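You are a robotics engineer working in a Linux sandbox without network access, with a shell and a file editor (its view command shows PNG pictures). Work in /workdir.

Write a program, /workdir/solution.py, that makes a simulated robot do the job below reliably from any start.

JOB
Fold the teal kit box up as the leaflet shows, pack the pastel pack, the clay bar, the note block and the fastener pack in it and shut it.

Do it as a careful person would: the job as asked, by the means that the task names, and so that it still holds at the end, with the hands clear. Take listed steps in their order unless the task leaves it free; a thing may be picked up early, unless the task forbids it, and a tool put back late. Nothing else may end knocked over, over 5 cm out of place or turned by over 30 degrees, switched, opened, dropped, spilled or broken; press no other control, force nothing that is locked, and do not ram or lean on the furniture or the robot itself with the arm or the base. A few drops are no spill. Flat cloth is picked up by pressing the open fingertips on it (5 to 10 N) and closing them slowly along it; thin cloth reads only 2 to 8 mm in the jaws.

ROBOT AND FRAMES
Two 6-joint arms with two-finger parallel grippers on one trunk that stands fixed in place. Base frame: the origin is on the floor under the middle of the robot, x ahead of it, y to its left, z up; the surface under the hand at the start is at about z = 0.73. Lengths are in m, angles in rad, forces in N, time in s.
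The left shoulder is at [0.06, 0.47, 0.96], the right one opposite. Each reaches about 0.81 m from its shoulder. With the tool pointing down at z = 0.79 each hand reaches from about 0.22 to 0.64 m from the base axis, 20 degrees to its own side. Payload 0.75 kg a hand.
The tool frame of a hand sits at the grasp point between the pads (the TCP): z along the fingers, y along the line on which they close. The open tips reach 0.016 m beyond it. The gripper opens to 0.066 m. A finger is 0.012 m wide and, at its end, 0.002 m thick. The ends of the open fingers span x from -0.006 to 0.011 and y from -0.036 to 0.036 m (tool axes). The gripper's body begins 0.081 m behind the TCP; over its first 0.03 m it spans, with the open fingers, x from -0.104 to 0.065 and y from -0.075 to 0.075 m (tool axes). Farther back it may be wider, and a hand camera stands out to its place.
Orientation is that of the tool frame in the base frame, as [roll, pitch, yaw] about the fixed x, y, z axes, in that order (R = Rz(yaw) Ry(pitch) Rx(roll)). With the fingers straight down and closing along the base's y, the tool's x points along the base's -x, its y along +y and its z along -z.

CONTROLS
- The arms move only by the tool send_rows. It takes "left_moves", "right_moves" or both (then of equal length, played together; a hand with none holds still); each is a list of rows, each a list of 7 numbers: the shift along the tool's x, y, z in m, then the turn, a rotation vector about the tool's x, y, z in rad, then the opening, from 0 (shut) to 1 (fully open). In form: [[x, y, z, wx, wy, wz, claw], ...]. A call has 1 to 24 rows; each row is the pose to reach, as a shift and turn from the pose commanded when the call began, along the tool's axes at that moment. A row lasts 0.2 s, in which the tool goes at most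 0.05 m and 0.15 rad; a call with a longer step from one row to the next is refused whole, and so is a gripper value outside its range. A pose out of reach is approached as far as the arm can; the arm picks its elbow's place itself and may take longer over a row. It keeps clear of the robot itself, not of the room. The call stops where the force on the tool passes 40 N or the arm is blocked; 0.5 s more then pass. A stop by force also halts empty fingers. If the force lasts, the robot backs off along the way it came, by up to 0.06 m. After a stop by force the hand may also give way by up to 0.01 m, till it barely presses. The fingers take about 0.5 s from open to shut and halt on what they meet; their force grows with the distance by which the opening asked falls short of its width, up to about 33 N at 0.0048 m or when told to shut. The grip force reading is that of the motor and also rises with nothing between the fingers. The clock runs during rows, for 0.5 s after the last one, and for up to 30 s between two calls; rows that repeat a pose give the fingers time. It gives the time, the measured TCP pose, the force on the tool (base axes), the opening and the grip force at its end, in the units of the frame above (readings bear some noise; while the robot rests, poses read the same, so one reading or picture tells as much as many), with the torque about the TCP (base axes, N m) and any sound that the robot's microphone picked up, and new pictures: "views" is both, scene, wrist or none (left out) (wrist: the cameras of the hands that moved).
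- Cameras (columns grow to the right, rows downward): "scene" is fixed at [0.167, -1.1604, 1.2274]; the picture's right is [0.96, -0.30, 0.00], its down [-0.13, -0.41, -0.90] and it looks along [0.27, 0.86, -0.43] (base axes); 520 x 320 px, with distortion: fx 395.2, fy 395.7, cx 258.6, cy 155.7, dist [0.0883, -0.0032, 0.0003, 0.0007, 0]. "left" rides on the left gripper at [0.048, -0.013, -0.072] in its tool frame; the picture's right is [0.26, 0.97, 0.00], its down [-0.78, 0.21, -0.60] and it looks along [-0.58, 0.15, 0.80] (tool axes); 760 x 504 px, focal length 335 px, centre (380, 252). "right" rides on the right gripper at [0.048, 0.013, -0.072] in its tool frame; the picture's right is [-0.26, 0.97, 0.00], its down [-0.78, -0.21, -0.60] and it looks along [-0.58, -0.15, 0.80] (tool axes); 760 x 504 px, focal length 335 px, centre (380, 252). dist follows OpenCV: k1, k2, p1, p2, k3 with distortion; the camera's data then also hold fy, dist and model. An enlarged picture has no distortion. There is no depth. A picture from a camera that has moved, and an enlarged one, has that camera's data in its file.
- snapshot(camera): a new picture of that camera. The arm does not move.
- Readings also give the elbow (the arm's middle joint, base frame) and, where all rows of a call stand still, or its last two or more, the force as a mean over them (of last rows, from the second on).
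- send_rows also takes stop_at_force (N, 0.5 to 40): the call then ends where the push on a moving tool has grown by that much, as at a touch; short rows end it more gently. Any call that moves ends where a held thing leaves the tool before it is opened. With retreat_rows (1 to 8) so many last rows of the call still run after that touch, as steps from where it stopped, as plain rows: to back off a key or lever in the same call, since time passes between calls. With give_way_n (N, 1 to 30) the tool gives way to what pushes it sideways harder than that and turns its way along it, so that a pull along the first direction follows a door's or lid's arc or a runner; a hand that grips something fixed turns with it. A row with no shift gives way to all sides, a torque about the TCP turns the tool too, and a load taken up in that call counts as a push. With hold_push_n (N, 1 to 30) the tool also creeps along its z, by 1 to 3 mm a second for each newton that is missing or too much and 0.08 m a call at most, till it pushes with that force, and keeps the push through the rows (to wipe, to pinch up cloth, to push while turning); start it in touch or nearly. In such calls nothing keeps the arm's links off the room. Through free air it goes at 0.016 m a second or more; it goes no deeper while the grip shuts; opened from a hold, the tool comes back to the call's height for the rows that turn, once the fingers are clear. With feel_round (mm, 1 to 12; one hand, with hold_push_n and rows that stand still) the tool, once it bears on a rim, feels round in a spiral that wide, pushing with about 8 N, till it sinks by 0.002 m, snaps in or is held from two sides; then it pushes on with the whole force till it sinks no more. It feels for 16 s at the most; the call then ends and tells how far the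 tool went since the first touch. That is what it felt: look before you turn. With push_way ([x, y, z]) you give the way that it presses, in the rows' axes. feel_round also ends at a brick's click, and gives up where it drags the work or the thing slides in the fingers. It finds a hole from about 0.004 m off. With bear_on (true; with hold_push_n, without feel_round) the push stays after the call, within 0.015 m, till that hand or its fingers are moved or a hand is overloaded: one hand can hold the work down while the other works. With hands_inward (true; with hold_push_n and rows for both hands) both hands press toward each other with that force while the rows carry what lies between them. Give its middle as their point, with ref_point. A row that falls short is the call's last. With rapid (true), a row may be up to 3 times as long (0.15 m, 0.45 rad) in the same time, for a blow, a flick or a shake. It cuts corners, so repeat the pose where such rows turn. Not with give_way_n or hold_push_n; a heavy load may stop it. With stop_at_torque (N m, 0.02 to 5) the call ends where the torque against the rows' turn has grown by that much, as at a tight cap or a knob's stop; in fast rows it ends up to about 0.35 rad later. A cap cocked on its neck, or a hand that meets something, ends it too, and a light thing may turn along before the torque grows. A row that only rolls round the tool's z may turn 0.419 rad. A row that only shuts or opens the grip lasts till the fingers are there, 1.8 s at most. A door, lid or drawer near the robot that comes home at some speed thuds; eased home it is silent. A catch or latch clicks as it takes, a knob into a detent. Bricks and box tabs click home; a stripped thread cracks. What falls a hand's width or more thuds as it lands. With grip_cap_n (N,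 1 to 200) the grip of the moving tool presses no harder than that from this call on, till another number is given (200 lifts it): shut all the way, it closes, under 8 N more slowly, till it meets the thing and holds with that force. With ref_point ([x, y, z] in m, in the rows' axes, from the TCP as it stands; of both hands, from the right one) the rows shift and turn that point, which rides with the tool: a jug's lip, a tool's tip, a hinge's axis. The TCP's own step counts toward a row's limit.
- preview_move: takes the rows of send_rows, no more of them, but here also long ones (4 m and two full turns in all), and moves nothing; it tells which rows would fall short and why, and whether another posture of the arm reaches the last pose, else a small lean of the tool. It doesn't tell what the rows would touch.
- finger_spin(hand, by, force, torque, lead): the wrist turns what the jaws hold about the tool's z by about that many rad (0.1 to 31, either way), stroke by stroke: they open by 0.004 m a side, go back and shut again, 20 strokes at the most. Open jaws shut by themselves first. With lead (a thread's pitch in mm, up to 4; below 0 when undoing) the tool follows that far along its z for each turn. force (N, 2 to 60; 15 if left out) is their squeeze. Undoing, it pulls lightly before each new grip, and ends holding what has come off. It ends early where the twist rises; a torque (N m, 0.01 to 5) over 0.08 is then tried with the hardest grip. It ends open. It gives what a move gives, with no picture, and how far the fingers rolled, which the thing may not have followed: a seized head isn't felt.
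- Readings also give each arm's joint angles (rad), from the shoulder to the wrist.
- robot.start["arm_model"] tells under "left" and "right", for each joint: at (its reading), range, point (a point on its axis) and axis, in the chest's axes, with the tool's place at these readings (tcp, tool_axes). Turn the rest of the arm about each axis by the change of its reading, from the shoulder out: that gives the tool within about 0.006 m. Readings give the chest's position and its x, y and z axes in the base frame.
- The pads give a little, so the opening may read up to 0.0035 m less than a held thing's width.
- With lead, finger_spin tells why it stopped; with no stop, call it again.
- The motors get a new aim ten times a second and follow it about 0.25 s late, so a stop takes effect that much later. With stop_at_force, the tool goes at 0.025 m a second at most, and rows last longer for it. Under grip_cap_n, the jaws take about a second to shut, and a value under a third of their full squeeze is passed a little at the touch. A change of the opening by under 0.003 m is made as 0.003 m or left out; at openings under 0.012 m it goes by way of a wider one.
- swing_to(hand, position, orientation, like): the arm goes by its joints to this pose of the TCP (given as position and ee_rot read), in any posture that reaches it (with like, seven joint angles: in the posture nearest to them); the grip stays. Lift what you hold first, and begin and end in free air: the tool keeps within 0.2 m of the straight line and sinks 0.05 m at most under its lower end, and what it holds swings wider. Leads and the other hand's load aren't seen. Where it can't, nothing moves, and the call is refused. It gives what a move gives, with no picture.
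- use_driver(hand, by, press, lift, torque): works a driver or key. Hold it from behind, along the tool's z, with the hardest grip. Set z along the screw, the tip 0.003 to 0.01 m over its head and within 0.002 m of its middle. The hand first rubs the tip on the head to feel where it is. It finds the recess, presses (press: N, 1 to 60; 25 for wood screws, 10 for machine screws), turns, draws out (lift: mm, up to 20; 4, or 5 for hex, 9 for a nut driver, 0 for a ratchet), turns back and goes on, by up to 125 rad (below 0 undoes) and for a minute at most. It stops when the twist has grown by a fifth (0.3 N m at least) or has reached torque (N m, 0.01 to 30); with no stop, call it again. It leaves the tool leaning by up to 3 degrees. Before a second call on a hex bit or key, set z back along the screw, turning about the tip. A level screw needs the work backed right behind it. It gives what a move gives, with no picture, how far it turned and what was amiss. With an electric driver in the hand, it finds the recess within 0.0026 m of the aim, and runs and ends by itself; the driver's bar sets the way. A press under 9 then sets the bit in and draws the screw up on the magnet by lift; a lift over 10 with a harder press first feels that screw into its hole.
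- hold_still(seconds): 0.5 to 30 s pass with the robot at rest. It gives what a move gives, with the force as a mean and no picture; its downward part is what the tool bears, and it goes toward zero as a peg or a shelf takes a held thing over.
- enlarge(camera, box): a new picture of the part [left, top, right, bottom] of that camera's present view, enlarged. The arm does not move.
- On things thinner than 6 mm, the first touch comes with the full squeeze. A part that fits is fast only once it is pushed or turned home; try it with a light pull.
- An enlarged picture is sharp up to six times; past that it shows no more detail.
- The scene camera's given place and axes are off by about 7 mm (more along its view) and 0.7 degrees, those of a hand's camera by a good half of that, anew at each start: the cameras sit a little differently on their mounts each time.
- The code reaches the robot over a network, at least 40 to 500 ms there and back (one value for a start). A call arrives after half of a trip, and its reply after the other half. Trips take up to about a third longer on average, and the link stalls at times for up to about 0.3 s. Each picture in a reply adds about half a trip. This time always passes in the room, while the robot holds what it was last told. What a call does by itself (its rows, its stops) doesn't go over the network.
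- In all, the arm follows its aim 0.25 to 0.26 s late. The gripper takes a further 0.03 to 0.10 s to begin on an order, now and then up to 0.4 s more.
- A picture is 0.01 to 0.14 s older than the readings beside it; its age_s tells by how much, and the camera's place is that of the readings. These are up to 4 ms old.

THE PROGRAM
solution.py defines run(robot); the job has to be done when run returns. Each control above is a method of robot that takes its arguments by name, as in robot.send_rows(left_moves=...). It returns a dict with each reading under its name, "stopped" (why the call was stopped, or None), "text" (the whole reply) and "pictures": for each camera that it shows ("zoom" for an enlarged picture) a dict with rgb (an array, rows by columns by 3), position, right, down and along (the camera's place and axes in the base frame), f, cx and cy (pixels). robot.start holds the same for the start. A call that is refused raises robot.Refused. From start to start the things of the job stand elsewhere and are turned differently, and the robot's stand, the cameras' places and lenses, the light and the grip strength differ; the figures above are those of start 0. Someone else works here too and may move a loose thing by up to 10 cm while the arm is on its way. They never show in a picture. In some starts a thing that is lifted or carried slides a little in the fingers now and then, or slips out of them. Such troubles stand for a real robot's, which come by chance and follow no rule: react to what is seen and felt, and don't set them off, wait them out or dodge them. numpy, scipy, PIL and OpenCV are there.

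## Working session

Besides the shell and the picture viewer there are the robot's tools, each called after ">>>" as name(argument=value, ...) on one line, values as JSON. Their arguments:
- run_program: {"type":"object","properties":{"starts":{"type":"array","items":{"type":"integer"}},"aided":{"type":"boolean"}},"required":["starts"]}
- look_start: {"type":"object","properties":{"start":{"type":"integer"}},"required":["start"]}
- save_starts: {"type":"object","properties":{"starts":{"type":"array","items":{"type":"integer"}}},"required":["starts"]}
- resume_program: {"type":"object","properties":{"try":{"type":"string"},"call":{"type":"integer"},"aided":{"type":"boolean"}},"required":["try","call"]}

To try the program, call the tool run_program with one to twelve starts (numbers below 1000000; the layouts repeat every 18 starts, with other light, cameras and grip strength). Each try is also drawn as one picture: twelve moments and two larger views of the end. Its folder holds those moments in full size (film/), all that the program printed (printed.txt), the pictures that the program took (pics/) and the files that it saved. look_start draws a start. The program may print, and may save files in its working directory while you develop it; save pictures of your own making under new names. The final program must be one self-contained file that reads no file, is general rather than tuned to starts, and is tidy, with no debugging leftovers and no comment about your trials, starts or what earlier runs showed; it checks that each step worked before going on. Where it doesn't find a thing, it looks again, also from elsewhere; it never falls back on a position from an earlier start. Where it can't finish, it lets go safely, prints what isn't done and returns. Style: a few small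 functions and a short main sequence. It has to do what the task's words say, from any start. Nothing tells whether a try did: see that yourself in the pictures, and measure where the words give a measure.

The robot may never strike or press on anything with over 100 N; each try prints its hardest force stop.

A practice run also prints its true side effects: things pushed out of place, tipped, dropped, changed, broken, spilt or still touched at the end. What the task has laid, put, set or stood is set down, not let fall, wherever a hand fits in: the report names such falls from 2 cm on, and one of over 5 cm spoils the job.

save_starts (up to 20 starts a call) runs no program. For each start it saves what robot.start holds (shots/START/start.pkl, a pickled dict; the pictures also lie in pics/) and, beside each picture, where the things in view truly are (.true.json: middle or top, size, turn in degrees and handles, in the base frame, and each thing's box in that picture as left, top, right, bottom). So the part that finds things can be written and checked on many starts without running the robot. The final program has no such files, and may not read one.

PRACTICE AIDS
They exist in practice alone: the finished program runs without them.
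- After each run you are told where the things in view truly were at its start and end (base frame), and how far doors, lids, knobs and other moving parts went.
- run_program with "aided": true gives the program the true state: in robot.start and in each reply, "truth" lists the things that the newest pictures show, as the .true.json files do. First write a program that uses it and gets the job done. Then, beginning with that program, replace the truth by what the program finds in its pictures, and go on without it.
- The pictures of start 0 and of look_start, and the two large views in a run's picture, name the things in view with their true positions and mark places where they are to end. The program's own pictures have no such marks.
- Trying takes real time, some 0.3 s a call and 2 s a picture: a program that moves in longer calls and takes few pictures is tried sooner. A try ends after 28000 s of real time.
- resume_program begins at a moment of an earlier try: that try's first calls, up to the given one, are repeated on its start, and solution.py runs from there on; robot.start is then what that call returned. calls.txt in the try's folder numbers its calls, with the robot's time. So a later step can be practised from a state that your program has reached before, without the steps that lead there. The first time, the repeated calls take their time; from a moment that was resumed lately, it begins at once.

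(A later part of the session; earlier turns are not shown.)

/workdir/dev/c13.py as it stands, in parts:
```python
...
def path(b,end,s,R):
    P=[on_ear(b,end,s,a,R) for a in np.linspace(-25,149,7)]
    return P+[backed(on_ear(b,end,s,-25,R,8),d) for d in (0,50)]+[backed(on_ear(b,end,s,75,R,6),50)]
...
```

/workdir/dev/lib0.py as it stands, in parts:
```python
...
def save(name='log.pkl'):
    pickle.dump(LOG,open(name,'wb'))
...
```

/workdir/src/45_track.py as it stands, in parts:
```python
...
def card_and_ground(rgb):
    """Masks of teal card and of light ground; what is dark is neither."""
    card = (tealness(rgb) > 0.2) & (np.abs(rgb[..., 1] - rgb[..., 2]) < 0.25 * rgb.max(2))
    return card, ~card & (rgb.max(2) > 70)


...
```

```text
truly, parts that move: teal kit box front wall turns from 90 (shut) to 0 (open) degrees: -0 at the start, -1 to 90.7 on the way, 89.3 at the end; teal kit box left back ear turns from 90 (shut) to 0 (open) degrees: 0 at the start, -59.7 to 154.4 on the way, 89.4 at the end; teal kit box wall top turns from 90 (shut) to 0 (open) degrees: -0 at the start, -0 to 98.2 on the way, 91.3 at the end; teal kit box back wall turns from 90 (shut) to 0 (open) degrees: -0 at the start, -3.8 to 90.6 on the way, 87.1 at the end; teal kit box right side turns from 90 (shut) to 0 (open) degrees: 0 at the start, 0 to 152.2 on the way, 91.5 at the end; teal kit box left side turns from 90 (shut) to 0 (open) degrees: 0 at the start, 0 to 154.7 on the way, 90.5 at the end; teal kit box left lid wing turns from 90 (shut) to 0 (open) degrees: 0 at the start, -0.2 to 154.6 on the way, 90.5 at the end; teal kit box inner wall turns from 90 (shut) to 0 (open) degrees: -0 at the start, -0 to 108.7 on the way, 87.7 at the end

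start 3012: the program ran to its end; ended at 1899 s after 885 calls; force stops 0; side effects: none; picture: runs/083_start3012/film.png
truly, at the start (base frame, m): teal kit box middle [0.308, -0.13, 0.731], turned -83.0 degrees; pastel pack middle [0.387, 0.17, 0.747], turned -95.0 degrees; teal kit box inside top [0.309, -0.129, 0.733], turned -83.0 degrees; clay bar middle [0.298, 0.179, 0.748], turned -95.0 degrees; note block middle [0.378, 0.068, 0.747], turned -95.0 degrees; fastener pack middle [0.288, 0.076, 0.748], turned -95.0 degrees; teal kit box back wall middle [0.395, -0.119, 0.731], turned to -0.0 degrees (shut 90.0, open 0.0); teal kit box left side middle [0.296, -0.027, 0.731], turned to 0.0 degrees (shut 90.0, open 0.0); school goods board middle [0.339, 0.13, 0.734], turned -95.0 degrees; teal kit box left back ear middle [0.383, -0.017, 0.731], turned to 0.0 degrees (shut 90.0, open 0.0); teal kit box right side middle [0.319, -0.232, 0.731], turned to 0.0 degrees (shut 90.0, open 0.0); teal kit box front wall middle [0.22, -0.14, 0.731], turned to -0.0 degrees (shut 90.0, open 0.0); teal kit box right back ear middle [0.406, -0.222, 0.731], turned to 0.0 degrees (shut 90.0, open 0.0); teal kit box lid middle [0.478, -0.11, 0.731], turned to -0.0 degrees (shut 90.0, open 0.0); teal kit box left front ear middle [0.206, -0.038, 0.731], turned to -0.0 degrees (shut 90.0, open 0.0); teal kit box right front ear middle [0.23, -0.242, 0.731], turned to -0.0 degrees (shut 90.0, open 0.0)
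truly, at the end (base frame, m): teal kit box middle [0.326, -0.111, 0.731], turned -92.0 degrees; pastel pack middle [0.354, -0.085, 0.741], turned -91.0 degrees; teal kit box inside top [0.328, -0.111, 0.733], turned -92.0 degrees; clay bar middle [0.304, -0.08, 0.742], turned -92.0 degrees; note block middle [0.349, -0.156, 0.741], turned -92.0 degrees; fastener pack middle [0.303, -0.153, 0.742], turned -92.0 degrees; teal kit box right side middle [0.324, -0.192, 0.753], turned to 91.0 degrees (shut 90.0, open 0.0); teal kit box right lid wing middle [0.329, -0.187, 0.756], turned to 91.8 degrees (shut 90.0, open 0.0); school goods board middle [0.339, 0.13, 0.734], turned -95.0 degrees; teal kit box right back ear middle [0.388, -0.169, 0.752], turned to 89.4 degrees (shut 90.0, open 0.0); kit box leaflet middle [0.561, -0.512, 0.863], turned -99.0 degrees; teal kit box wall top middle [0.263, -0.109, 0.774], turned to 90.7 degrees (shut 90.0, open 0.0); teal kit box lid middle [0.333, -0.111, 0.772], turned to 94.9 degrees (shut 90.0, open 0.0); teal kit box inner wall middle [0.266, -0.109, 0.753], turned to 88.4 degrees (shut 90.0, open 0.0); teal kit box lid flap middle [0.271, -0.109, 0.753], turned to 84.6 degrees (shut 90.0, open 0.0); teal kit box front wall middle [0.259, -0.109, 0.753], turned to 89.3 degrees (shut 90.0, open 0.0)
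truly, parts that move: teal kit box back wall turns from 90 (shut) to 0 (open) degrees: -0 at the start, -2.3 to 90.6 on the way, 87.2 at the end; teal kit box left side turns from 90 (shut) to 0 (open) degrees: 0 at the start, 0 to 151 on the way, 89.9 at the end; teal kit box left back ear turns from 90 (shut) to 0 (open) degrees: 0 at the start, -46.5 to 151.9 on the way, 89.3 at the end; teal kit box right side turns from 90 (shut) to 0 (open) degrees: 0 at the start, 0 to 152.1 on the way, 91 at the end; teal kit box front wall turns from 90 (shut) to 0 (open) degrees: -0 at the start, -0.1 to 90.6 on the way, 89.3 at the end; teal kit box right back ear turns from 90 (shut) to 0 (open) degrees: 0 at the start, -50.7 to 149.6 on the way, 89.4 at the end; teal kit box lid turns from 90 (shut) to 0 (open) degrees: -0 at the start, -0.3 to 94.9 on the way, 94.9 at the end; teal kit box left front ear turns from 90 (shut) to 0 (open) degrees: -0 at the start, -46.5 to 148.7 on the way, 89.5 at the end

start 3013: the program ran to its end; ended at 1572 s after 912 calls; force stops 2, the hardest at 40 N; side effects: none; picture: runs/083_start3013/film.png
truly, at the start (base frame, m): teal kit box middle [0.335, -0.153, 0.731], turned -84.0 degrees; pastel pack middle [0.423, 0.202, 0.747], turned -82.0 degrees; teal kit box inside top [0.337, -0.152, 0.733], turned -84.0 degrees; clay bar middle [0.333, 0.19, 0.748], turned -82.0 degrees; note block middle [0.436, 0.1, 0.747], turned -82.0 degrees; fastener pack middle [0.347, 0.088, 0.748], turned -82.0 degrees; school goods board middle [0.384, 0.151, 0.734], turned -82.0 degrees; teal kit box left front ear middle [0.235, -0.06, 0.731], turned to -0.0 degrees (shut 90.0, open 0.0); teal kit box front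 wall middle [0.248, -0.162, 0.731], turned to -0.0 degrees (shut 90.0, open 0.0); teal kit box wall top middle [0.223, -0.164, 0.731], turned to -0.0 degrees (shut 90.0, open 0.0); teal kit box left side middle [0.325, -0.05, 0.731], turned to 0.0 degrees (shut 90.0, open 0.0); teal kit box inner wall middle [0.198, -0.167, 0.731], turned to -0.0 degrees (shut 90.0, open 0.0); teal kit box right front ear middle [0.256, -0.265, 0.731], turned to -0.0 degrees (shut 90.0, open 0.0); teal kit box left back ear middle [0.412, -0.041, 0.731], turned to 0.0 degrees (shut 90.0, open 0.0); teal kit box back wall middle [0.423, -0.143, 0.731], turned to -0.0 degrees (shut 90.0, open 0.0); teal kit box right side middle [0.346, -0.255, 0.731], turned to 0.0 degrees (shut 90.0, open 0.0)
truly, at the end (base frame, m): teal kit box middle [0.317, -0.105, 0.731], turned -92.0 degrees; pastel pack middle [0.346, -0.076, 0.741], turned -93.0 degrees; teal kit box inside top [0.319, -0.105, 0.733], turned -92.0 degrees; clay bar middle [0.298, -0.072, 0.742], turned -92.0 degrees; note block middle [0.345, -0.151, 0.741], turned -92.0 degrees; fastener pack middle [0.295, -0.146, 0.742], turned -93.0 degrees; school goods board middle [0.384, 0.151, 0.734], turned -82.0 degrees; teal kit box right lid wing middle [0.319, -0.182, 0.757], turned to 91.4 degrees (shut 90.0, open 0.0); teal kit box right side middle [0.314, -0.186, 0.753], turned to 91.6 degrees (shut 90.0, open 0.0); teal kit box right back ear middle [0.378, -0.164, 0.752], turned to 89.4 degrees (shut 90.0, open 0.0); teal kit box lid middle [0.324, -0.105, 0.773], turned to 94.1 degrees (shut 90.0, open 0.0); teal kit box wall top middle [0.254, -0.102, 0.775], turned to 89.1 degrees (shut 90.0, open 0.0); teal kit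 box lid flap middle [0.262, -0.103, 0.755], turned to 85.4 degrees (shut 90.0, open 0.0); teal kit box inner wall middle [0.257, -0.102, 0.753], turned to 90.0 degrees (shut 90.0, open 0.0); teal kit box front wall middle [0.25, -0.102, 0.753], turned to 89.3 degrees (shut 90.0, open 0.0); teal kit box back wall middle [0.385, -0.108, 0.753], turned to 87.2 degrees (shut 90.0, open 0.0)
truly, parts that move: teal kit box left front ear turns from 90 (shut) to 0 (open) degrees: -0 at the start, -26.8 to 148.6 on the way, 89.5 at the end; teal kit box front wall turns from 90 (shut) to 0 (open) degrees: -0 at the start, -0.1 to 90.7 on the way, 89.3 at the end; teal kit box wall top turns from 90 (shut) to 0 (open) degrees: -0 at the start, -0 to 93.6 on the way, 89.1 at the end; teal kit box left side turns from 90 (shut) to 0 (open) degrees: 0 at the start, 0 to 145.6 on the way, 90.3 at the end; teal kit box inner wall turns from 90 (shut) to 0 (open) degrees: -0 at the start, -0 to 109.6 on the way, 90 at the end; teal kit box right front ear turns from 90 (shut) to 0 (open) degrees: -0 at the start, -52.8 to 149.1 on the way, 89.6 at the end; teal kit box left back ear turns from 90 (shut) to 0 (open) degrees: 0 at the start, -26.7 to 157.4 on the way, 89.5 at the end; teal kit box back wall turns from 90 (shut) to 0 (open) degrees: -0 at the start, -2.1 to 90.6 on the way, 87.2 at the end

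start 3014: the program ran to its end; ended at 1585 s after 912 calls; force stops 0; side effects: none; picture: runs/083_start3014/film.png
truly, at the start (base frame, m): teal kit box middle [0.321, -0.14, 0.731], turned -86.0 degrees; pastel pack middle [0.421, 0.206, 0.747], turned -84.0 degrees; teal kit box inside top [0.323, -0.14, 0.733], turned -86.0 degrees; clay bar middle [0.332, 0.197, 0.748], turned -84.0 degrees; note block middle [0.432, 0.104, 0.747], turned -84.0 degrees; fastener pack middle [0.342, 0.094, 0.748], turned -84.0 degrees; school goods board middle [0.381, 0.157, 0.734], turned -84.0 degrees; teal kit box left side middle [0.313, -0.037, 0.731], turned to 0.0 degrees (shut 90.0, open 0.0); teal kit box left front ear middle [0.223, -0.044, 0.731], turned to -0.0 degrees (shut 90.0, open 0.0); teal kit box front wall middle [0.233, -0.147, 0.731], turned to -0.0 degrees (shut 90.0, open 0.0); teal kit box wall top middle [0.208, -0.149, 0.731], turned to -0.0 degrees (shut 90.0, open 0.0); teal kit box inner wall middle [0.184, -0.15, 0.731], turned to -0.0 degrees (shut 90.0, open 0.0); teal kit box left back ear middle [0.401, -0.031, 0.731], turned to 0.0 degrees (shut 90.0, open 0.0); teal kit box back wall middle [0.409, -0.134, 0.731], turned to -0.0 degrees (shut 90.0, open 0.0); teal kit box right side middle [0.329, -0.243, 0.731], turned to 0.0 degrees (shut 90.0, open 0.0); teal kit box right front ear middle [0.239, -0.25, 0.731], turned to -0.0 degrees (shut 90.0, open 0.0)
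truly, at the end (base frame, m): teal kit box middle [0.331, -0.101, 0.731], turned -93.0 degrees; pastel pack middle [0.362, -0.076, 0.741], turned -94.0 degrees; teal kit box inside top [0.333, -0.102, 0.733], turned -93.0 degrees; clay bar middle [0.314, -0.074, 0.742], turned -94.0 degrees; note block middle [0.36, -0.149, 0.741], turned -92.0 degrees; fastener pack middle [0.31, -0.142, 0.742], turned -93.0 degrees; school goods board middle [0.381, 0.157, 0.734], turned -84.0 degrees; teal kit box right lid wing middle [0.332, -0.178, 0.757], turned to 91.9 degrees (shut 90.0, open 0.0); teal kit box right side middle [0.327, -0.182, 0.753], turned to 91.3 degrees (shut 90.0, open 0.0); kit box leaflet middle [0.526, -0.526, 0.863], turned -85.0 degrees; teal kit box right back ear middle [0.391, -0.162, 0.752], turned to 89.4 degrees (shut 90.0, open 0.0); teal kit box wall top middle [0.268, -0.098, 0.774], turned to 91.4 degrees (shut 90.0, open 0.0); teal kit box lid middle [0.339, -0.102, 0.773], turned to 94.5 degrees (shut 90.0, open 0.0); teal kit box lid flap middle [0.276, -0.098, 0.754], turned to 85.1 degrees (shut 90.0, open 0.0); teal kit box inner wall middle [0.272, -0.098, 0.753], turned to 87.6 degrees (shut 90.0, open 0.0); teal kit box front wall middle [0.265, -0.097, 0.753], turned to 89.3 degrees (shut 90.0, open 0.0)
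truly, parts that move: teal kit box left side turns from 90 (shut) to 0 (open) degrees: 0 at the start, 0 to 155.6 on the way, 91 at the end; teal kit box left front ear turns from 90 (shut) to 0 (open) degrees: -0 at the start, -62.4 to 149.3 on the way, 89.6 at the end; teal kit box front wall turns from 90 (shut) to 0 (open) degrees: -0 at the start, -0.1 to 90.6 on the way, 89.3 at the end; teal kit box wall top turns from 90 (shut) to 0 (open) degrees: -0 at the start, -0 to 98.3 on the way, 91.4 at the end; teal kit box inner wall turns from 90 (shut) to 0 (open) degrees: -0 at the start, -0 to 110.2 on the way, 87.6 at the end; teal kit box left back ear turns from 90 (shut) to 0 (open) degrees: 0 at the start, -62.3 to 158.8 on the way, 89.4 at the end; teal kit box back wall turns from 90 (shut) to 0 (open) degrees: -0 at the start, -4.2 to 90.6 on the way, 87.2 at the end; teal kit box right side turns from 90 (shut) to 0 (open) degrees: 0 at the start, 0 to 150.4 on the way, 91.3 at the end

start 3015: the program ran to its end; ended at 1564 s after 909 calls; force stops 0; side effects: none; picture: runs/083_start3015/film.png
truly, at the start (base frame, m): teal kit box middle [0.325, -0.136, 0.731], turned -95.0 degrees; pastel pack middle [0.431, 0.127, 0.747], turned -98.0 degrees; teal kit box inside top [0.327, -0.136, 0.733], turned -95.0 degrees; clay bar middle [0.342, 0.139, 0.748], turned -98.0 degrees; note block middle [0.417, 0.025, 0.747], turned -98.0 degrees; fastener pack middle [0.328, 0.037, 0.748], turned -98.0 degrees; school goods board middle [0.38, 0.088, 0.734], turned -98.0 degrees; teal kit box back wall middle [0.413, -0.143, 0.731], turned to -0.0 degrees (shut 90.0, open 0.0); teal kit box front wall middle [0.237, -0.129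, 0.731], turned to -0.0 degrees (shut 90.0, open 0.0); teal kit box right side middle [0.317, -0.239, 0.731], turned to 0.0 degrees (shut 90.0, open 0.0); teal kit box left side middle [0.333, -0.033, 0.731], turned to 0.0 degrees (shut 90.0, open 0.0); teal kit box wall top middle [0.212, -0.127, 0.731], turned to -0.0 degrees (shut 90.0, open 0.0); teal kit box right back ear middle [0.404, -0.245, 0.731], turned to 0.0 degrees (shut 90.0, open 0.0); teal kit box right front ear middle [0.227, -0.231, 0.731], turned to -0.0 degrees (shut 90.0, open 0.0); teal kit box left back ear middle [0.421, -0.04, 0.731], turned to 0.0 degrees (shut 90.0, open 0.0); teal kit box inner wall middle [0.188, -0.125, 0.731], turned to -0.0 degrees (shut 90.0, open 0.0)
truly, at the end (base frame, m): teal kit box middle [0.33, -0.114, 0.731], turned -90.0 degrees; pastel pack middle [0.359, -0.084, 0.741], turned -90.0 degrees; teal kit box inside top [0.332, -0.114, 0.733], turned -90.0 degrees; clay bar middle [0.31, -0.084, 0.742], turned -91.0 degrees; note block middle [0.356, -0.159, 0.741], turned -91.0 degrees; fastener pack middle [0.308, -0.154, 0.742], turned -90.0 degrees; teal kit box right lid wing middle [0.334, -0.19, 0.758], turned to 91.5 degrees (shut 90.0, open 0.0); teal kit box right side middle [0.33, -0.195, 0.753], turned to 89.3 degrees (shut 90.0, open 0.0); kit box leaflet middle [0.533, -0.525, 0.863], turned -109.0 degrees; teal kit box right back ear middle [0.393, -0.171, 0.753], turned to 89.3 degrees (shut 90.0, open 0.0); teal kit box wall top middle [0.266, -0.113, 0.775], turned to 88.2 degrees (shut 90.0, open 0.0); teal kit box lid middle [0.337, -0.114, 0.774], turned to 93.2 degrees (shut 90.0, open 0.0); school goods board middle [0.381, 0.089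, 0.734], turned -98.0 degrees; teal kit box lid flap middle [0.275, -0.113, 0.757], turned to 86.2 degrees (shut 90.0, open 0.0); teal kit box inner wall middle [0.27, -0.113, 0.754], turned to 90.9 degrees (shut 90.0, open 0.0); teal kit box front wall middle [0.263, -0.113, 0.753], turned to 89.3 degrees (shut 90.0, open 0.0)
truly, parts that move: teal kit box back wall turns from 90 (shut) to 0 (open) degrees: -0 at the start, -1.5 to 90.6 on the way, 87 at the end; teal kit box front wall turns from 90 (shut) to 0 (open) degrees: -0 at the start, -0 to 90.7 on the way, 89.3 at the end; teal kit box right side turns from 90 (shut) to 0 (open) degrees: 0 at the start, 0 to 144.6 on the way, 89.3 at the end; teal kit box left side turns from 90 (shut) to 0 (open) degrees: 0 at the start, 0 to 146.1 on the way, 89.3 at the end; teal kit box wall top turns from 90 (shut) to 0 (open) degrees: -0 at the start, -0 to 98 on the way, 88.2 at the end; teal kit box right back ear turns from 90 (shut) to 0 (open) degrees: 0 at the start, -24 to 148.7 on the way, 89.3 at the end; teal kit box right front ear turns from 90 (shut) to 0 (open) degrees: -0 at the start, -24.1 to 148.5 on the way, 89.5 at the end; teal kit box left back ear turns from 90 (shut) to 0 (open) degrees: 0 at the start, -27.9 to 151.8 on the way, 89.3 at the end

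start 3016: the program ran to its end; ended at 1699 s after 877 calls; force stops 0; side effects: none; picture: runs/083_start3016/film.png
truly, at the start (base frame, m): teal kit box middle [0.357, -0.181, 0.731], turned -70.0 degrees; pastel pack middle [0.419, 0.13, 0.747], turned -94.0 degrees; teal kit box inside top [0.359, -0.181, 0.733], turned -70.0 degrees; clay bar middle [0.329, 0.137, 0.748], turned -94.0 degrees; note block middle [0.411, 0.028, 0.747], turned -94.0 degrees; fastener pack middle [0.321, 0.034, 0.748], turned -94.0 degrees; school goods board middle [0.37, 0.089, 0.734], turned -94.0 degrees; teal kit box back wall middle [0.44, -0.151, 0.731], turned to -0.0 degrees (shut 90.0, open 0.0); teal kit box right side middle [0.392, -0.278, 0.731], turned to 0.0 degrees (shut 90.0, open 0.0); teal kit box left side middle [0.322, -0.084, 0.731], turned to 0.0 degrees (shut 90.0, open 0.0); teal kit box front wall middle [0.274, -0.212, 0.731], turned to -0.0 degrees (shut 90.0, open 0.0); teal kit box right back ear middle [0.475, -0.248, 0.731], turned to 0.0 degrees (shut 90.0, open 0.0); teal kit box left back ear middle [0.404, -0.055, 0.731], turned to 0.0 degrees (shut 90.0, open 0.0); teal kit box wall top middle [0.251, -0.22, 0.731], turned to -0.0 degrees (shut 90.0, open 0.0); teal kit box right front ear middle [0.307, -0.309, 0.731], turned to -0.0 degrees (shut 90.0, open 0.0); teal kit box lid middle [0.518, -0.123, 0.731], turned to -0.0 degrees (shut 90.0, open 0.0)
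truly, at the end (base frame, m): teal kit box middle [0.33, -0.108, 0.731], turned -92.0 degrees; pastel pack middle [0.363, -0.081, 0.741], turned -91.0 degrees; teal kit box inside top [0.332, -0.108, 0.733], turned -92.0 degrees; clay bar middle [0.311, -0.074, 0.742], turned -92.0 degrees; note block middle [0.355, -0.155, 0.741], turned -93.0 degrees; fastener pack middle [0.309, -0.148, 0.742], turned -93.0 degrees; teal kit box right lid wing middle [0.332, -0.185, 0.757], turned to 91.7 degrees (shut 90.0, open 0.0); teal kit box right side middle [0.328, -0.189, 0.753], turned to 91.1 degrees (shut 90.0, open 0.0); teal kit box right back ear middle [0.392, -0.167, 0.752], turned to 89.4 degrees (shut 90.0, open 0.0); school goods board middle [0.37, 0.091, 0.734], turned -93.0 degrees; teal kit box wall top middle [0.267, -0.106, 0.774], turned to 91.5 degrees (shut 90.0, open 0.0); teal kit box lid middle [0.337, -0.108, 0.773], turned to 93.7 degrees (shut 90.0, open 0.0); kit box leaflet middle [0.547, -0.553, 0.863], turned -92.0 degrees; teal kit box lid flap middle [0.275, -0.106, 0.755], turned to 85.9 degrees (shut 90.0, open 0.0); teal kit box inner wall middle [0.271, -0.106, 0.753], turned to 87.5 degrees (shut 90.0, open 0.0); teal kit box front wall middle [0.264, -0.106, 0.753], turned to 89.3 degrees (shut 90.0, open 0.0)
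truly, parts that move: teal kit box back wall turns from 90 (shut) to 0 (open) degrees: -0 at the start, -2.8 to 90.6 on the way, 87.5 at the end; teal kit box right side turns from 90 (shut) to 0 (open) degrees: 0 at the start, 0 to 153.7 on the way, 91.1 at the end; teal kit box left side turns from 90 (shut) to 0 (open) degrees: 0 at the start, 0 to 152.3 on the way, 91 at the end; teal kit box front wall turns from 90 (shut) to 0 (open) degrees: -0 at the start, -0.1 to 90.7 on the way, 89.3 at the end; teal kit box right back ear turns from 90 (shut) to 0 (open) degrees: 0 at the start, -56.2 to 148.8 on the way, 89.4 at the end; teal kit box left back ear turns from 90 (shut) to 0 (open) degrees: 0 at the start, -51.4 to 162.8 on the way, 92.5 at the end; teal kit box wall top turns from 90 (shut) to 0 (open) degrees: -0 at the start, -0 to 96.9 on the way, 91.5 at the end; teal kit box right front ear turns from 90 (shut) to 0 (open) degrees: -0 at the start, -56.2 to 148.9 on the way, 89.6 at the end

start 3017: the program ran to its end; ended at 1711 s after 857 calls; force stops 0; side effects: none; picture: runs/083_start3017/film.png
truly, at the start (base frame, m): teal kit box middle [0.328, -0.143, 0.731], turned -92.0 degrees; pastel pack middle [0.387, 0.188, 0.747], turned -91.0 degrees; teal kit box inside top [0.329, -0.143, 0.733], turned -92.0 degrees; clay bar middle [0.297, 0.189, 0.748], turned -91.0 degrees; note block middle [0.386, 0.085, 0.747], turned -91.0 degrees; fastener pack middle [0.296, 0.086, 0.748], turned -91.0 degrees; teal kit box left front ear middle [0.24, -0.038, 0.731], turned to -0.0 degrees (shut 90.0, open 0.0); teal kit box left side middle [0.33, -0.04, 0.731], turned to 0.0 degrees (shut 90.0, open 0.0); teal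 kit box front wall middle [0.239, -0.141, 0.731], turned to -0.0 degrees (shut 90.0, open 0.0); teal kit box wall top middle [0.215, -0.14, 0.731], turned to -0.0 degrees (shut 90.0, open 0.0); teal kit box inner wall middle [0.19, -0.139, 0.731], turned to 0.0 degrees (shut 90.0, open 0.0); teal kit box left back ear middle [0.418, -0.043, 0.731], turned to 0.0 degrees (shut 90.0, open 0.0); teal kit box back wall middle [0.416, -0.146, 0.731], turned to -0.0 degrees (shut 90.0, open 0.0); teal kit box right front ear middle [0.235, -0.244, 0.731], turned to -0.0 degrees (shut 90.0, open 0.0); teal kit box right side middle [0.325, -0.246, 0.731], turned to 0.0 degrees (shut 90.0, open 0.0); school goods board middle [0.341, 0.143, 0.734], turned -91.0 degrees
truly, at the end (base frame, m): teal kit box middle [0.324, -0.105, 0.731], turned -93.0 degrees; pastel pack middle [0.359, -0.078, 0.741], turned -92.0 degrees; teal kit box inside top [0.325, -0.105, 0.733], turned -93.0 degrees; clay bar middle [0.308, -0.074, 0.742], turned -93.0 degrees; note block middle [0.356, -0.154, 0.741], turned -98.0 degrees; fastener pack middle [0.307, -0.147, 0.742], turned -93.0 degrees; kit box leaflet middle [0.508, -0.503, 0.863], turned -90.0 degrees; school goods board middle [0.341, 0.143, 0.734], turned -91.0 degrees; teal kit box right side middle [0.32, -0.186, 0.753], turned to 90.4 degrees (shut 90.0, open 0.0); teal kit box right lid wing middle [0.324, -0.181, 0.756], turned to 92.4 degrees (shut 90.0, open 0.0); teal kit box right back ear middle [0.384, -0.165, 0.753], turned to 89.5 degrees (shut 90.0, open 0.0); teal kit box lid middle [0.329, -0.105, 0.772], turned to 93.4 degrees (shut 90.0, open 0.0); teal kit box wall top middle [0.26, -0.101, 0.775], turned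 to 87.4 degrees (shut 90.0, open 0.0); teal kit box inner wall middle [0.264, -0.102, 0.754], turned to 91.6 degrees (shut 90.0, open 0.0); teal kit box lid flap middle [0.268, -0.102, 0.752], turned to 86.5 degrees (shut 90.0, open 0.0); teal kit box front wall middle [0.257, -0.101, 0.753], turned to 89.3 degrees (shut 90.0, open 0.0)
truly, parts that move: teal kit box left front ear turns from 90 (shut) to 0 (open) degrees: -0 at the start, -27.9 to 148.6 on the way, 89.5 at the end; teal kit box left side turns from 90 (shut) to 0 (open) degrees: 0 at the start, 0 to 146.8 on the way, 89.4 at the end; teal kit box front wall turns from 90 (shut) to 0 (open) degrees: -0 at the start, -0.1 to 90.7 on the way, 89.3 at the end; teal kit box wall top turns from 90 (shut) to 0 (open) degrees: -0 at the start, -0 to 93.9 on the way, 87.4 at the end; teal kit box inner wall turns from 90 (shut) to 0 (open) degrees: 0 at the start, 0 to 110.2 on the way, 91.6 at the end; teal kit box left back ear turns from 90 (shut) to 0 (open) degrees: 0 at the start, -27.9 to 154.2 on the way, 89.5 at the end; teal kit box back wall turns from 90 (shut) to 0 (open) degrees: -0 at the start, -1.9 to 90.6 on the way, 89 at the end; teal kit box right front ear turns from 90 (shut) to 0 (open) degrees: -0 at the start, -46.1 to 148.4 on the way, 89.6 at the end
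```

View /workdir/runs/083_start3009/film.png

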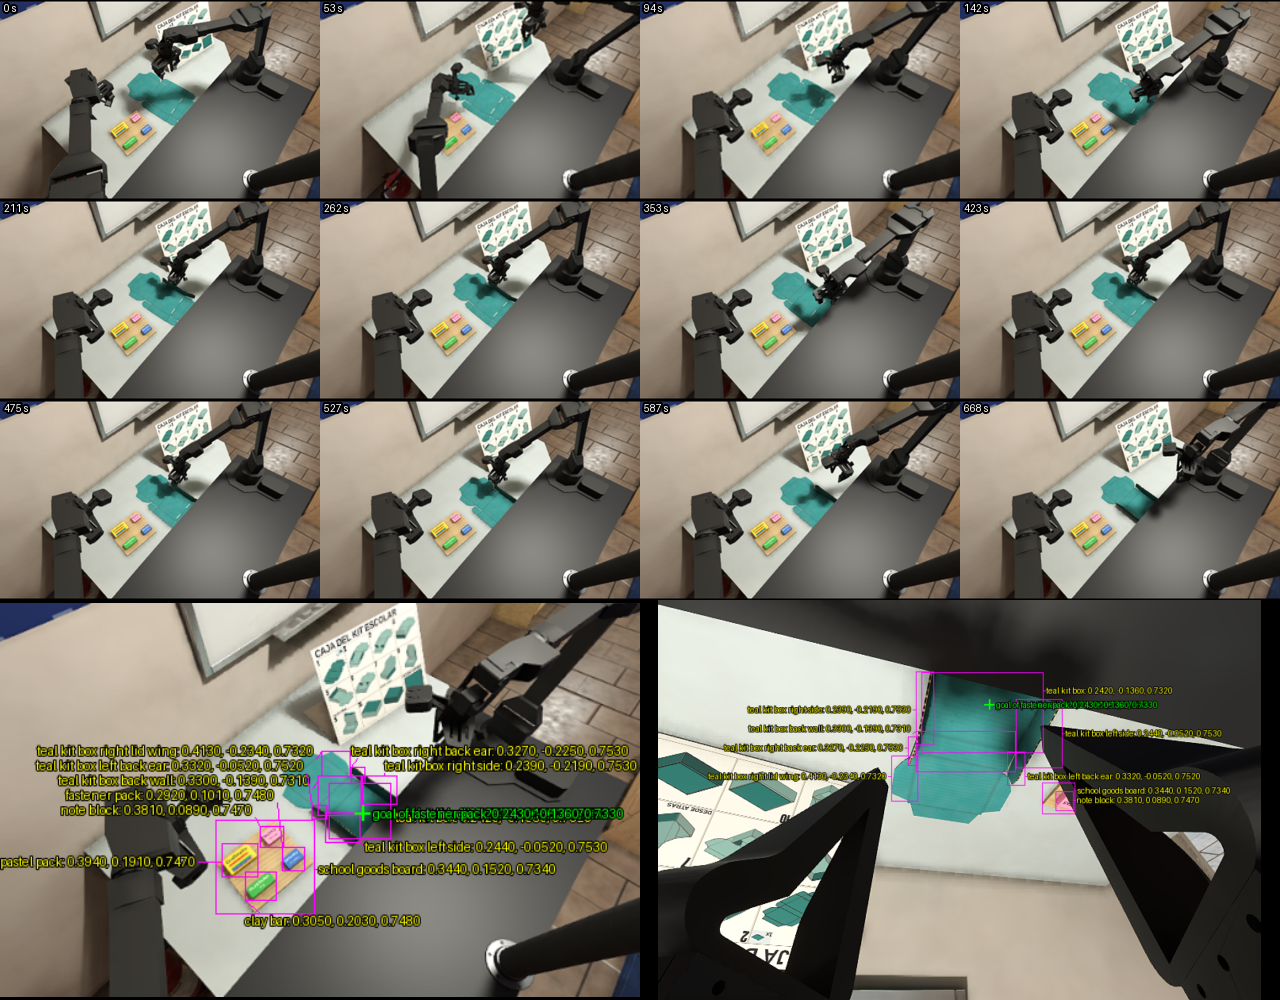

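```bash
cd /workdir && cp solution.py old/solution_083.py; cat > dev/seq.py <<'E'
"""usage: seq.py rundir first_call last_call [out] -> montage of the pictures taken between these calls; with no range, lists odd realignments"""
import sys, glob
from PIL import Image, ImageDraw
def load(d):
    calls=[l.split() for l in open(d+'/calls.txt') if l.strip() and l.split()[0].isdigit()]
    names=[x[3] for x in calls]
    pics=[f for f in sorted(glob.glob(d+'/pics/*.png'), key=lambda f:int(f.split('/')[-1].split('_')[0])) if not f.split('/')[-1].startswith('000')]
    snaps=[i for i,n in enumerate(names) if n=='snapshot']
    return calls,names,pics,snaps
def odd(d):
    calls,names,pics,snaps=load(d)
    pairs=[i for i in range(len(names)-1) if names[i]=='swing_to' and names[i+1]=='swing_to' and (i==0 or names[i-1]!='swing_to')]
    cam={i:p.split('_')[-1][:-4] for i,p in zip(snaps,pics)}
    out=[]
    for i in pairs[1:]:
        nxt=[j for j in snaps if j>i][:3]
        end=nxt[0] if nxt else len(names)
        if [k for k in pairs if i<k<end] or not nxt or cam.get(nxt[0])!='right' or end-i>8: out.append((i+1,calls[i][1]))
    return out
if __name__=='__main__':
    if len(sys.argv)>2 and sys.argv[2].isdigit():
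        d,a,b=sys.argv[1],int(sys.argv[2]),int(sys.argv[3])
        calls,names,pics,snaps=load(d)
        sel=[j for j,i in enumerate(snaps) if a<=i+1<=b][:20]
        M=Image.new('RGB',(4*380,((len(sel)+3)//4)*252))
        for i,j in enumerate(sel):
            im=Image.open(pics[j]).convert('RGB').resize((380,252)); ImageDraw.Draw(im).text((5,5),f"call {snaps[j]+1} {pics[j].split('/')[-1]}",fill=(255,0,0)); M.paste(im,((i%4)*380,(i//4)*252))
        M.save(sys.argv[4] if len(sys.argv)>4 else 'm.png')
    else:
        for d in sys.argv[1:]:
            o=odd(d)
            if o: print(d,o)
E
python3 dev/seq.py runs/083_*; python3 - <<'E'
import sys; sys.path.insert(0,'/workdir/dev')
import seq
calls,names,pics,snaps=seq.load('/workdir/runs/083_start3009')
cam={i:p.split('_')[-1][0] for i,p in zip(snaps,pics)}
s=''
for i,n in enumerate(names):
    if i%20==0: s+=f' [{i+1}]'
    s+={'send_rows':'.','swing_to':'w','hold_still':'H'}.get(n) or cam[i].upper()
print(s)
E
```

```text
runs/083_start3007 [(404, '797.5'), (407, '801.3')]
runs/083_start3009 [(421, '616.7')]
runs/083_start3013 [(408, '689.8')]
 [1]ww...R..R..R..R..R.. [21]R..R..R...L..L..L..L [41]..L..L..L.ww...R..RS [61]L...S..........ww... [81]R..RSL...S.......... [101]..H...ww...R..RSL... [121]S.....ww..R..RSL.... [141].S.....ww..R..RSL... [161]..S.....ww..R..R..R. [181].R..R..RSL..S.....ww [201]..R..R..R..RSL..S... [221]..ww..R..RS..ww..R.. [241]RSL...S............w [261]w...R..RSL.....S.... [281].ww..R..RSL.....S... [301]..ww..R..RSL.....S.. [321]...ww..R..RSL.....S. [341]....ww..R..RSL.....S [361].....ww..R..R..R..R. [381].R..RS..ww..R..R..R. [401].RSL...S............ [421]ww....ww...R..R..R.. [441]R..R..R..
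```

```bash
cd /workdir && cat > /tmp/sc.py <<'E'
import sys, cv2, numpy as np; sys.path.insert(0,'/workdir/dev'); sys.path.insert(0,'/workdir')
import seq, solution as S
from PIL import Image, ImageDraw
d=sys.argv[1]
calls,names,pics,snaps=seq.load(d)
def masks(f):
    rgb=cv2.GaussianBlur(np.array(Image.open(f).convert('RGB')).astype(np.float32),(0,0),1)
    bright=rgb.min(2)>0.75*np.percentile(rgb.min(2),90)
    return S.card_and_ground(rgb)[0], cv2.erode(bright.astype(np.uint8),np.ones((5,5)))>0
sc=[j for j,p in enumerate(pics) if p.endswith('scene.png')]
tiles=[]
for a,b in zip(sc,sc[1:]):
    if names[snaps[a]-1]=='snapshot' and names[snaps[b]-1]!='snapshot':
        ap=masks(pics[b])[0]&masks(pics[a])[1]
        print(snaps[a]+1,snaps[b]+1,int(ap.sum()))
        if ap.sum()>15:
            A=np.array(Image.open(pics[a]).convert('RGB')); B=np.array(Image.open(pics[b]).convert('RGB')); B[ap]=(255,0,0)
            tiles.append(np.hstack([A[60:260,140:380],B[60:260,140:380]]))
while len(tiles)%3: tiles.append(tiles[0]*0)
Image.fromarray(np.vstack([np.hstack(tiles[i:i+3]) for i in range(0,len(tiles),3)])).save('m.png')
E
python3 /tmp/sc.py runs/083_start3009
```

```text
60 65 0
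85 90 0
116 121 0
135 142 0
156 163 0
189 193 0
213 217 0
242 247 0
269 276 0
290 297 0
311 318 0
332 339 0
353 360 0
403 408 0Traceback (most recent call last):
  File "/tmp/sc.py", line 20, in <module>
    Image.fromarray(np.vstack([np.hstack(tiles[i:i+3]) for i in range(0,len(tiles),3)])).save('m.png')
                    ~~~~~~~~~^^^^^^^^^^^^^^^^^^^^^^^^^^^^^^^^^^^^^^^^^^^^^^^^^^^^^^^^^^
    return _nx.concatenate(arrs, 0, dtype=dtype, casting=casting)
           ~~~~~~~~~~~~~~~^^^^^^^^^^^^^^^^^^^^^^^^^^^^^^^^^^^^^^^
ValueError: need at least one array to concatenate
```

View /workdir/m.png

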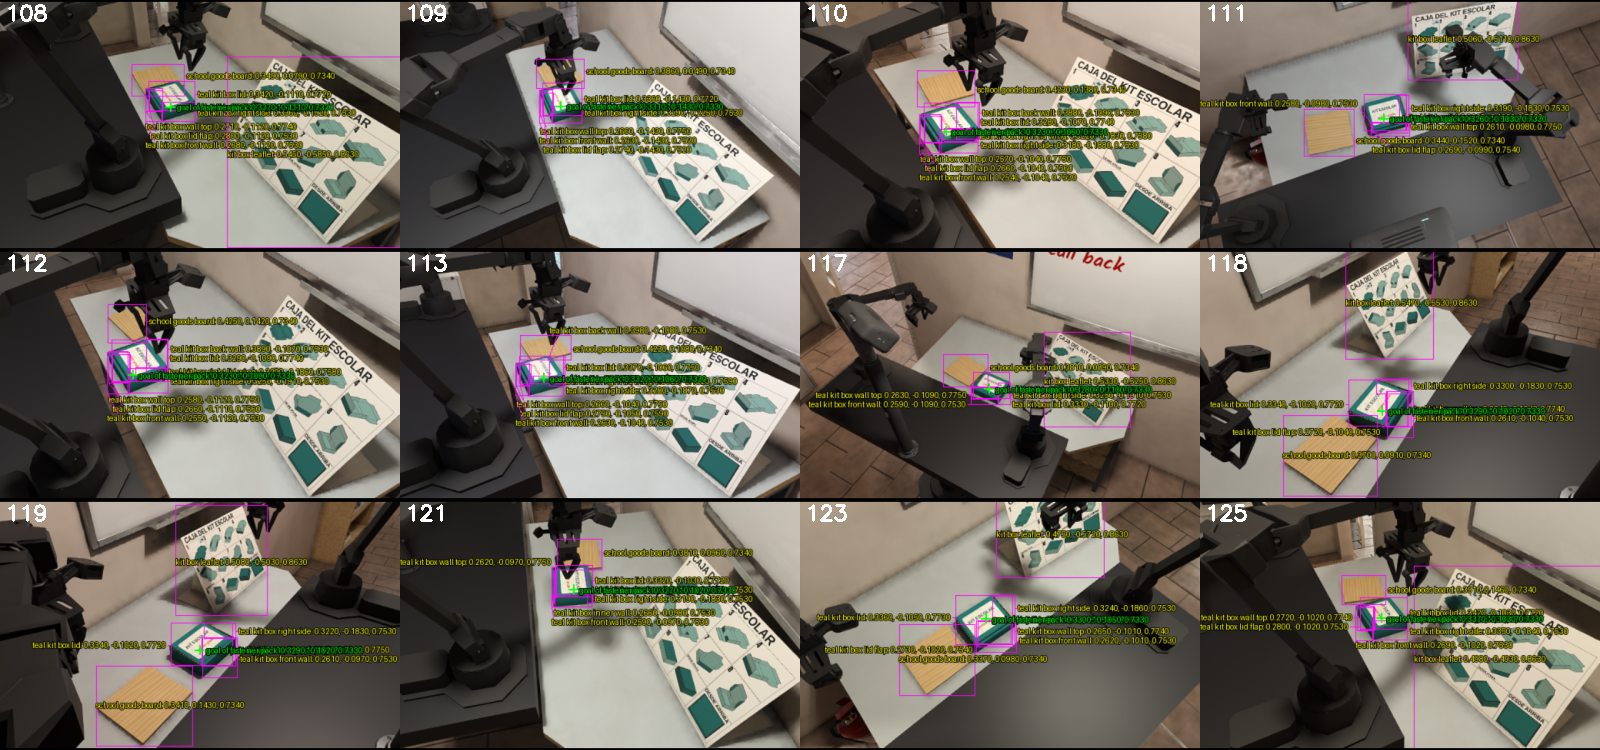

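```bash
cd /workdir && python3 - <<'E'
import sys; sys.path.insert(0,'/workdir/dev')
import seq
from PIL import Image, ImageDraw
calls,names,pics,snaps=seq.load('runs/083_start3009')
sel=[j for j,i in enumerate(snaps) if 50<=i+1<=215 and pics[j].endswith('right.png')][:16]
M=Image.new('RGB',(4*420,4*278))
for i,j in enumerate(sel):
    im=Image.open(pics[j]).convert('RGB').resize((420,278)); ImageDraw.Draw(im).text((5,5),f"call {snaps[j]+1}",fill=(255,0,0)); M.paste(im,((i%4)*420,(i//4)*278))
M.save('m.png')
E
cat dev/full.py; cat dev/debug.py; cat build.sh; grep -n "DEBUG\|REP(" src/*.py | cut -c1-220
```

```text
def run(robot):
    t0=time.time(); k=0
    if 'CK' in globals(): hands,st=restore(robot); box,k=st['box'],st['k']; ECHO[0]=True
    else: hands=Hands(Spy(robot))
    try:
        if 'CK' not in globals(): box=begin(hands); rep(hands,box,'begin'); checkpoint('0',hands,box=box,k=0)
        while k<globals().get('UPTO',len(STEPS)):
            DEBUG('==',k,STEPS[k].words); box=carry_out(hands,box,STEPS[k]); k+=1; checkpoint(str(k),hands,box=box,k=k)
        zoom(hands,box,(0,0,30),110)
    except (Failed,robot.Refused) as error:
        withdraw(hands); DEBUG('STOPPED',k,error); print('STOPPED',k,STEPS[k].words,str(error)[:100])
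    print('steps',k,'failed tries',open('log.txt').read().count('FAILED'),'real s',round(time.time()-t0))


# ---- development only
import pickle, base64, time, re, zlib
np.set_printoptions(precision=1,suppress=True,linewidth=200)
ECHO=[False]; TRUTH=[None]; OFFLINE=False
def DEBUG(*a):
    s=' '.join(str(round(float(x),1) if isinstance(x,(float,np.floating)) else x) for x in a)
    if ECHO[0]: print(s)
    if not OFFLINE: open('log.txt','a').write(s+'\n')
class Spy:
    def __init__(s,robot,n=0):
        s._r=robot; s.start=robot.start; s.Refused=robot.Refused; s.n=n; s.truth={}; s.last=robot.start; s._note(robot.start); TRUTH[0]=s
    def _note(s,r):
        for t in r.get('truth') or []: s.truth[t['name'].replace('teal kit box ','')]=dict(t,n=s.n)
        for l in r['text'].split('\n'):
            if not re.match(r'(clock|left_|right_|chest|left joints|right joints|stops so far|every row|taken)',l) and l.strip() and 'times; it has' not in l: DEBUG('   !',s.n,re.sub('approached as far as the arm can|the arm would ','',l)[:130])
    def __getattr__(s,k):
        def f(**kw):
            r=getattr(s._r,k)(**kw); s.n+=1; s._note(r)
            if 'clock' in r: s.last=r
            return r
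        return f
def short(n): return ''.join(w[0] for w in n.split()).upper() if n not in('lid','lid flap','front wall','back wall','wall top','inner wall') else n.split()[-1] if n in('lid flap','wall top') else n.split()[0]
SEEN={}; LOUD=[True]
def rep(H,box,tag,cam=None):
    S=H.robot
    if cam and LOUD[0]: S.snapshot(camera=cam)
    t=S.truth.get('teal kit box'); o=f"[{S.n}] {tag}: "
    o+=' '.join(f"{short(k)}={v['now']:.0f}"+('?' if v['n']<S.n-4 else '') for k,v in sorted(S.truth.items()) if 'now' in v and abs(v["now"]-SEEN.get(k,0))>1.5)
    SEEN.update({k:v["now"] for k,v in S.truth.items() if "now" in v and abs(v["now"]-SEEN.get(k,0))>1.5})
    if t: o+=' box(%.0f %.0f %.0f y%.0f t%.0f)'%(*(np.array(t['centre'])*1000-box.origin),t['yaw']+90-box.yaw,t['tilt'])
    for a in (H.left,H.right):
        p=a.tip(a.q)[0]; e=box.R.T@(p-a.tip(a.goal)[0]); p=box.local(p)
        if p[2]<140: o+=' |%s %.0f %.0f %.0f e %.0f %.0f %.0f F %.0f %.0f %.0f w%.1f g%.0f'%(a.name[0],*p,*e,*(box.R.T@a.force),a.width,getattr(a,'grip',0))
    DEBUG(o)
def REP(H,box,tag,cam=None): rep(H,box,tag,cam)
def checkpoint(name,H,**st):
    r=H.robot
    open(f'ck_{name}.pkl','wb').write(zlib.compress(pickle.dumps((r.n,H.left.__dict__,H.right.__dict__,H.bare_table,{k:(v.__dict__ if isinstance(v,Box) else v) for k,v in st.items()}))))
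    DEBUG('checkpoint',name,'at call',r.n)
def restore(robot):
    n,l,r,bare,st=pickle.loads(zlib.decompress(base64.b64decode(CK))); H=Hands(Spy(robot,n)); H.left.__dict__.update(l); H.right.__dict__.update(r); H.bare_table=bare
    b=Box(0,0,0); b.__dict__.update(st['box']); st['box']=b
    return H,st
def zoom(H,box,p=(0,0,20),half=110):
    if not hasattr(H,'_sc'): H._sc=H.robot.snapshot(camera='scene')['pictures']['scene']
    c=H._sc
    q=((box.origin+box.R@vec(*p))/1000-c['position'])@np.array([c['right'],c['down'],c['along']]).T
    x,y=q[:2]/q[2]*c['f']+(c['cx'],c['cy']); w=half/1000/q[2]*c['f']
    H.robot.enlarge(camera='scene',box=[int(max(0,x-w*1.6)),int(max(0,y-w)),int(min(520,x+w*1.6)),int(min(320,y+w))])
FITS=[0,0]
def overlay(v,box):
    im=np.ascontiguousarray(v.rgb.astype(np.uint8)); cam=v.camera()
    for c in box.solids():
        if ((c-cam.t)@cam.R[:,2]).min()>5: cv2.polylines(im,[np.round((project(cam,(c[len(c)//2:]+c[:len(c)//2])/2)-.5)*8).astype(np.int32)],True,(255,60,60),1,cv2.LINE_AA,shift=3)
    return im
def pname(k): return k if isinstance(k,str) else short(('left ' if k[1]>0 else 'right ')+k[0].replace('wing','lid wing'))
def DEBUG_FIT(views,box,loose,found,r):
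    FITS[0]+=1; n=FITS[0]
    DEBUG(f'  fit{n}: {found.x:.1f} {found.y:.1f} {found.yaw:.1f}',' '.join(f'{pname(k)}={a:.0f}' for k,a in found.folds.items() if k in loose or abs(a-box.fold(k))>2),f'n={(np.abs(r)<1).sum()}/{len(r)}')
    if OFFLINE: return
    cv2.imwrite(f'fit{n:02d}.jpg',np.hstack([overlay(v,found) for v in views])[...,::-1])
    pickle.dump(([(cv2.imencode('.jpg',v.rgb.round().astype(np.uint8),[1,97,cv2.IMWRITE_JPEG_SAMPLING_FACTOR,cv2.IMWRITE_JPEG_SAMPLING_FACTOR_444])[1],tuple(v.camera())) for v in views],box.__dict__,loose),open(f'fit{n:02d}.pkl','wb')); pickle.dump((TRUTH[0].truth,TRUTH[0].n),open(f'fit{n:02d}.truth','wb'))
def DEBUG_MOVED(n):
    if n>1: DEBUG('  appeared',n)
def DEBUG_SPOT(view,good,hull,x,y,yaw,z,excess):
    FITS[1]+=1; DEBUG(f'  spot{FITS[1]}',view.arm.name,good.name,x,y,yaw,z,excess)
    if not OFFLINE: cv2.imwrite(f'spot{FITS[1]:02d}.jpg',cv2.polylines(view.rgb.astype(np.uint8),[hull],True,(255,0,0))[...,::-1])
def DEBUG_LOG(H,r): pass
def restore_at(robot):
    H,st=restore(robot)
    for a in (H.left,H.right): a.read(robot.start); a.gap=a.width; a.adopt_reading()
    H.bare_table=None; H.realign(); return H,st
def DEBUG_READ(a,r): a.force,a.grip=vec(*r[a.name+"_ft_force"]),r[a.name+"_gripper_force"]
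#!/bin/bash
# usage: build.sh experiment.py [checkpoint.pkl|-] [UPTO]
cd /workdir; cat src/*.py dev/debug.py > solution.py
if [ -n "$2" -a "$2" != "-" ]; then echo "CK='$(base64 -w0 $2)'" >> solution.py; fi
if [ -n "$3" ]; then echo "UPTO=$3" >> solution.py; fi
cat $1 >> solution.py; python3 -m py_compile solution.py
src/10_core.py:128:        DEBUG_READ(self, reading)
src/10_core.py:250:        DEBUG_LOG(self, reply)
src/30_vision.py:167:        DEBUG("  fingers", arm.name, np.sum(np.abs(r) < 1), len(r), np.median(np.abs(r)) * 10, arm.mount)
src/30_vision.py:187:    DEBUG("calibrated", len(matches), len(views), np.median(np.abs(r)), x.round(1))
src/45_track.py:73:    DEBUG_FIT(views, box, loose, found, r)
src/45_track.py:113:        DEBUG_MOVED(appeared)
src/47_goods.py:55:        DEBUG_SPOT(view, good, hull, x, y, yaw, z, excess)
src/50_moves.py:127:        REP(hands, self.box, 'turned', 'scene')
src/50_moves.py:180:        DEBUG("  bring", box.x, box.y, box.yaw, "to", station.x, y)
src/55_fold.py:17:        REP(hands, box, 'set', 'scene')
src/55_fold.py:38:    REP(hands, box, 'pinched')
src/55_fold.py:40:    REP(hands, box, 'twisted', 'scene')
src/55_fold.py:66:    REP(hands, box, 'pushed', 'scene')
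src/55_fold.py:84:    REP(hands, box, 'tipped', 'scene')
src/55_fold.py:134:        REP(hands, box, str(folds), 'right')
src/55_fold.py:145:        REP(hands, box, 'again', 'right')
src/55_fold.py:171:        REP(hands, box, f'pressed {hands.clicks}', 'right')
src/55_fold.py:173:        REP(hands, box, f'stroked {hands.clicks}', 'right')
src/55_fold.py:191:        REP(hands, box, 'squeezed', 'right')
src/55_fold.py:206:        REP(hands, box, f'press {force}', 'left')
src/55_fold.py:219:    REP(hands, box, 'tipped', 'scene')
src/55_fold.py:241:    REP(hands, box, 'pinched', 'scene')
src/55_fold.py:259:    REP(hands, box, 'pinched', 'scene')
src/55_fold.py:261:    REP(hands, box, 'twisted', 'scene')
src/55_fold.py:278:    REP(hands, box, 'pinched', 'scene')
src/55_fold.py:280:    REP(hands, box, 'twisted', 'scene')
src/55_fold.py:311:        REP(hands, box, 'half', 'scene')
src/55_fold.py:331:    REP(hands, box, 'stop', 'scene')
src/55_fold.py:338:        REP(hands, box, 'tuck', 'scene')
src/55_fold.py:350:    REP(hands, box, 'level', 'scene')
src/60_pack.py:70:    REP(hands, box, 'gripped')
src/60_pack.py:98:    REP(hands, box, 'carried')
src/60_pack.py:131:    DEBUG("  lies", good.name, slot_of(box, good).local(place.origin), corners.min(0), corners.max(0))
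src/70_main.py:53:            DEBUG("  FAILED", step.words, reason[:150])
src/70_main.py:56:        REP(hands, box, step.words)
```

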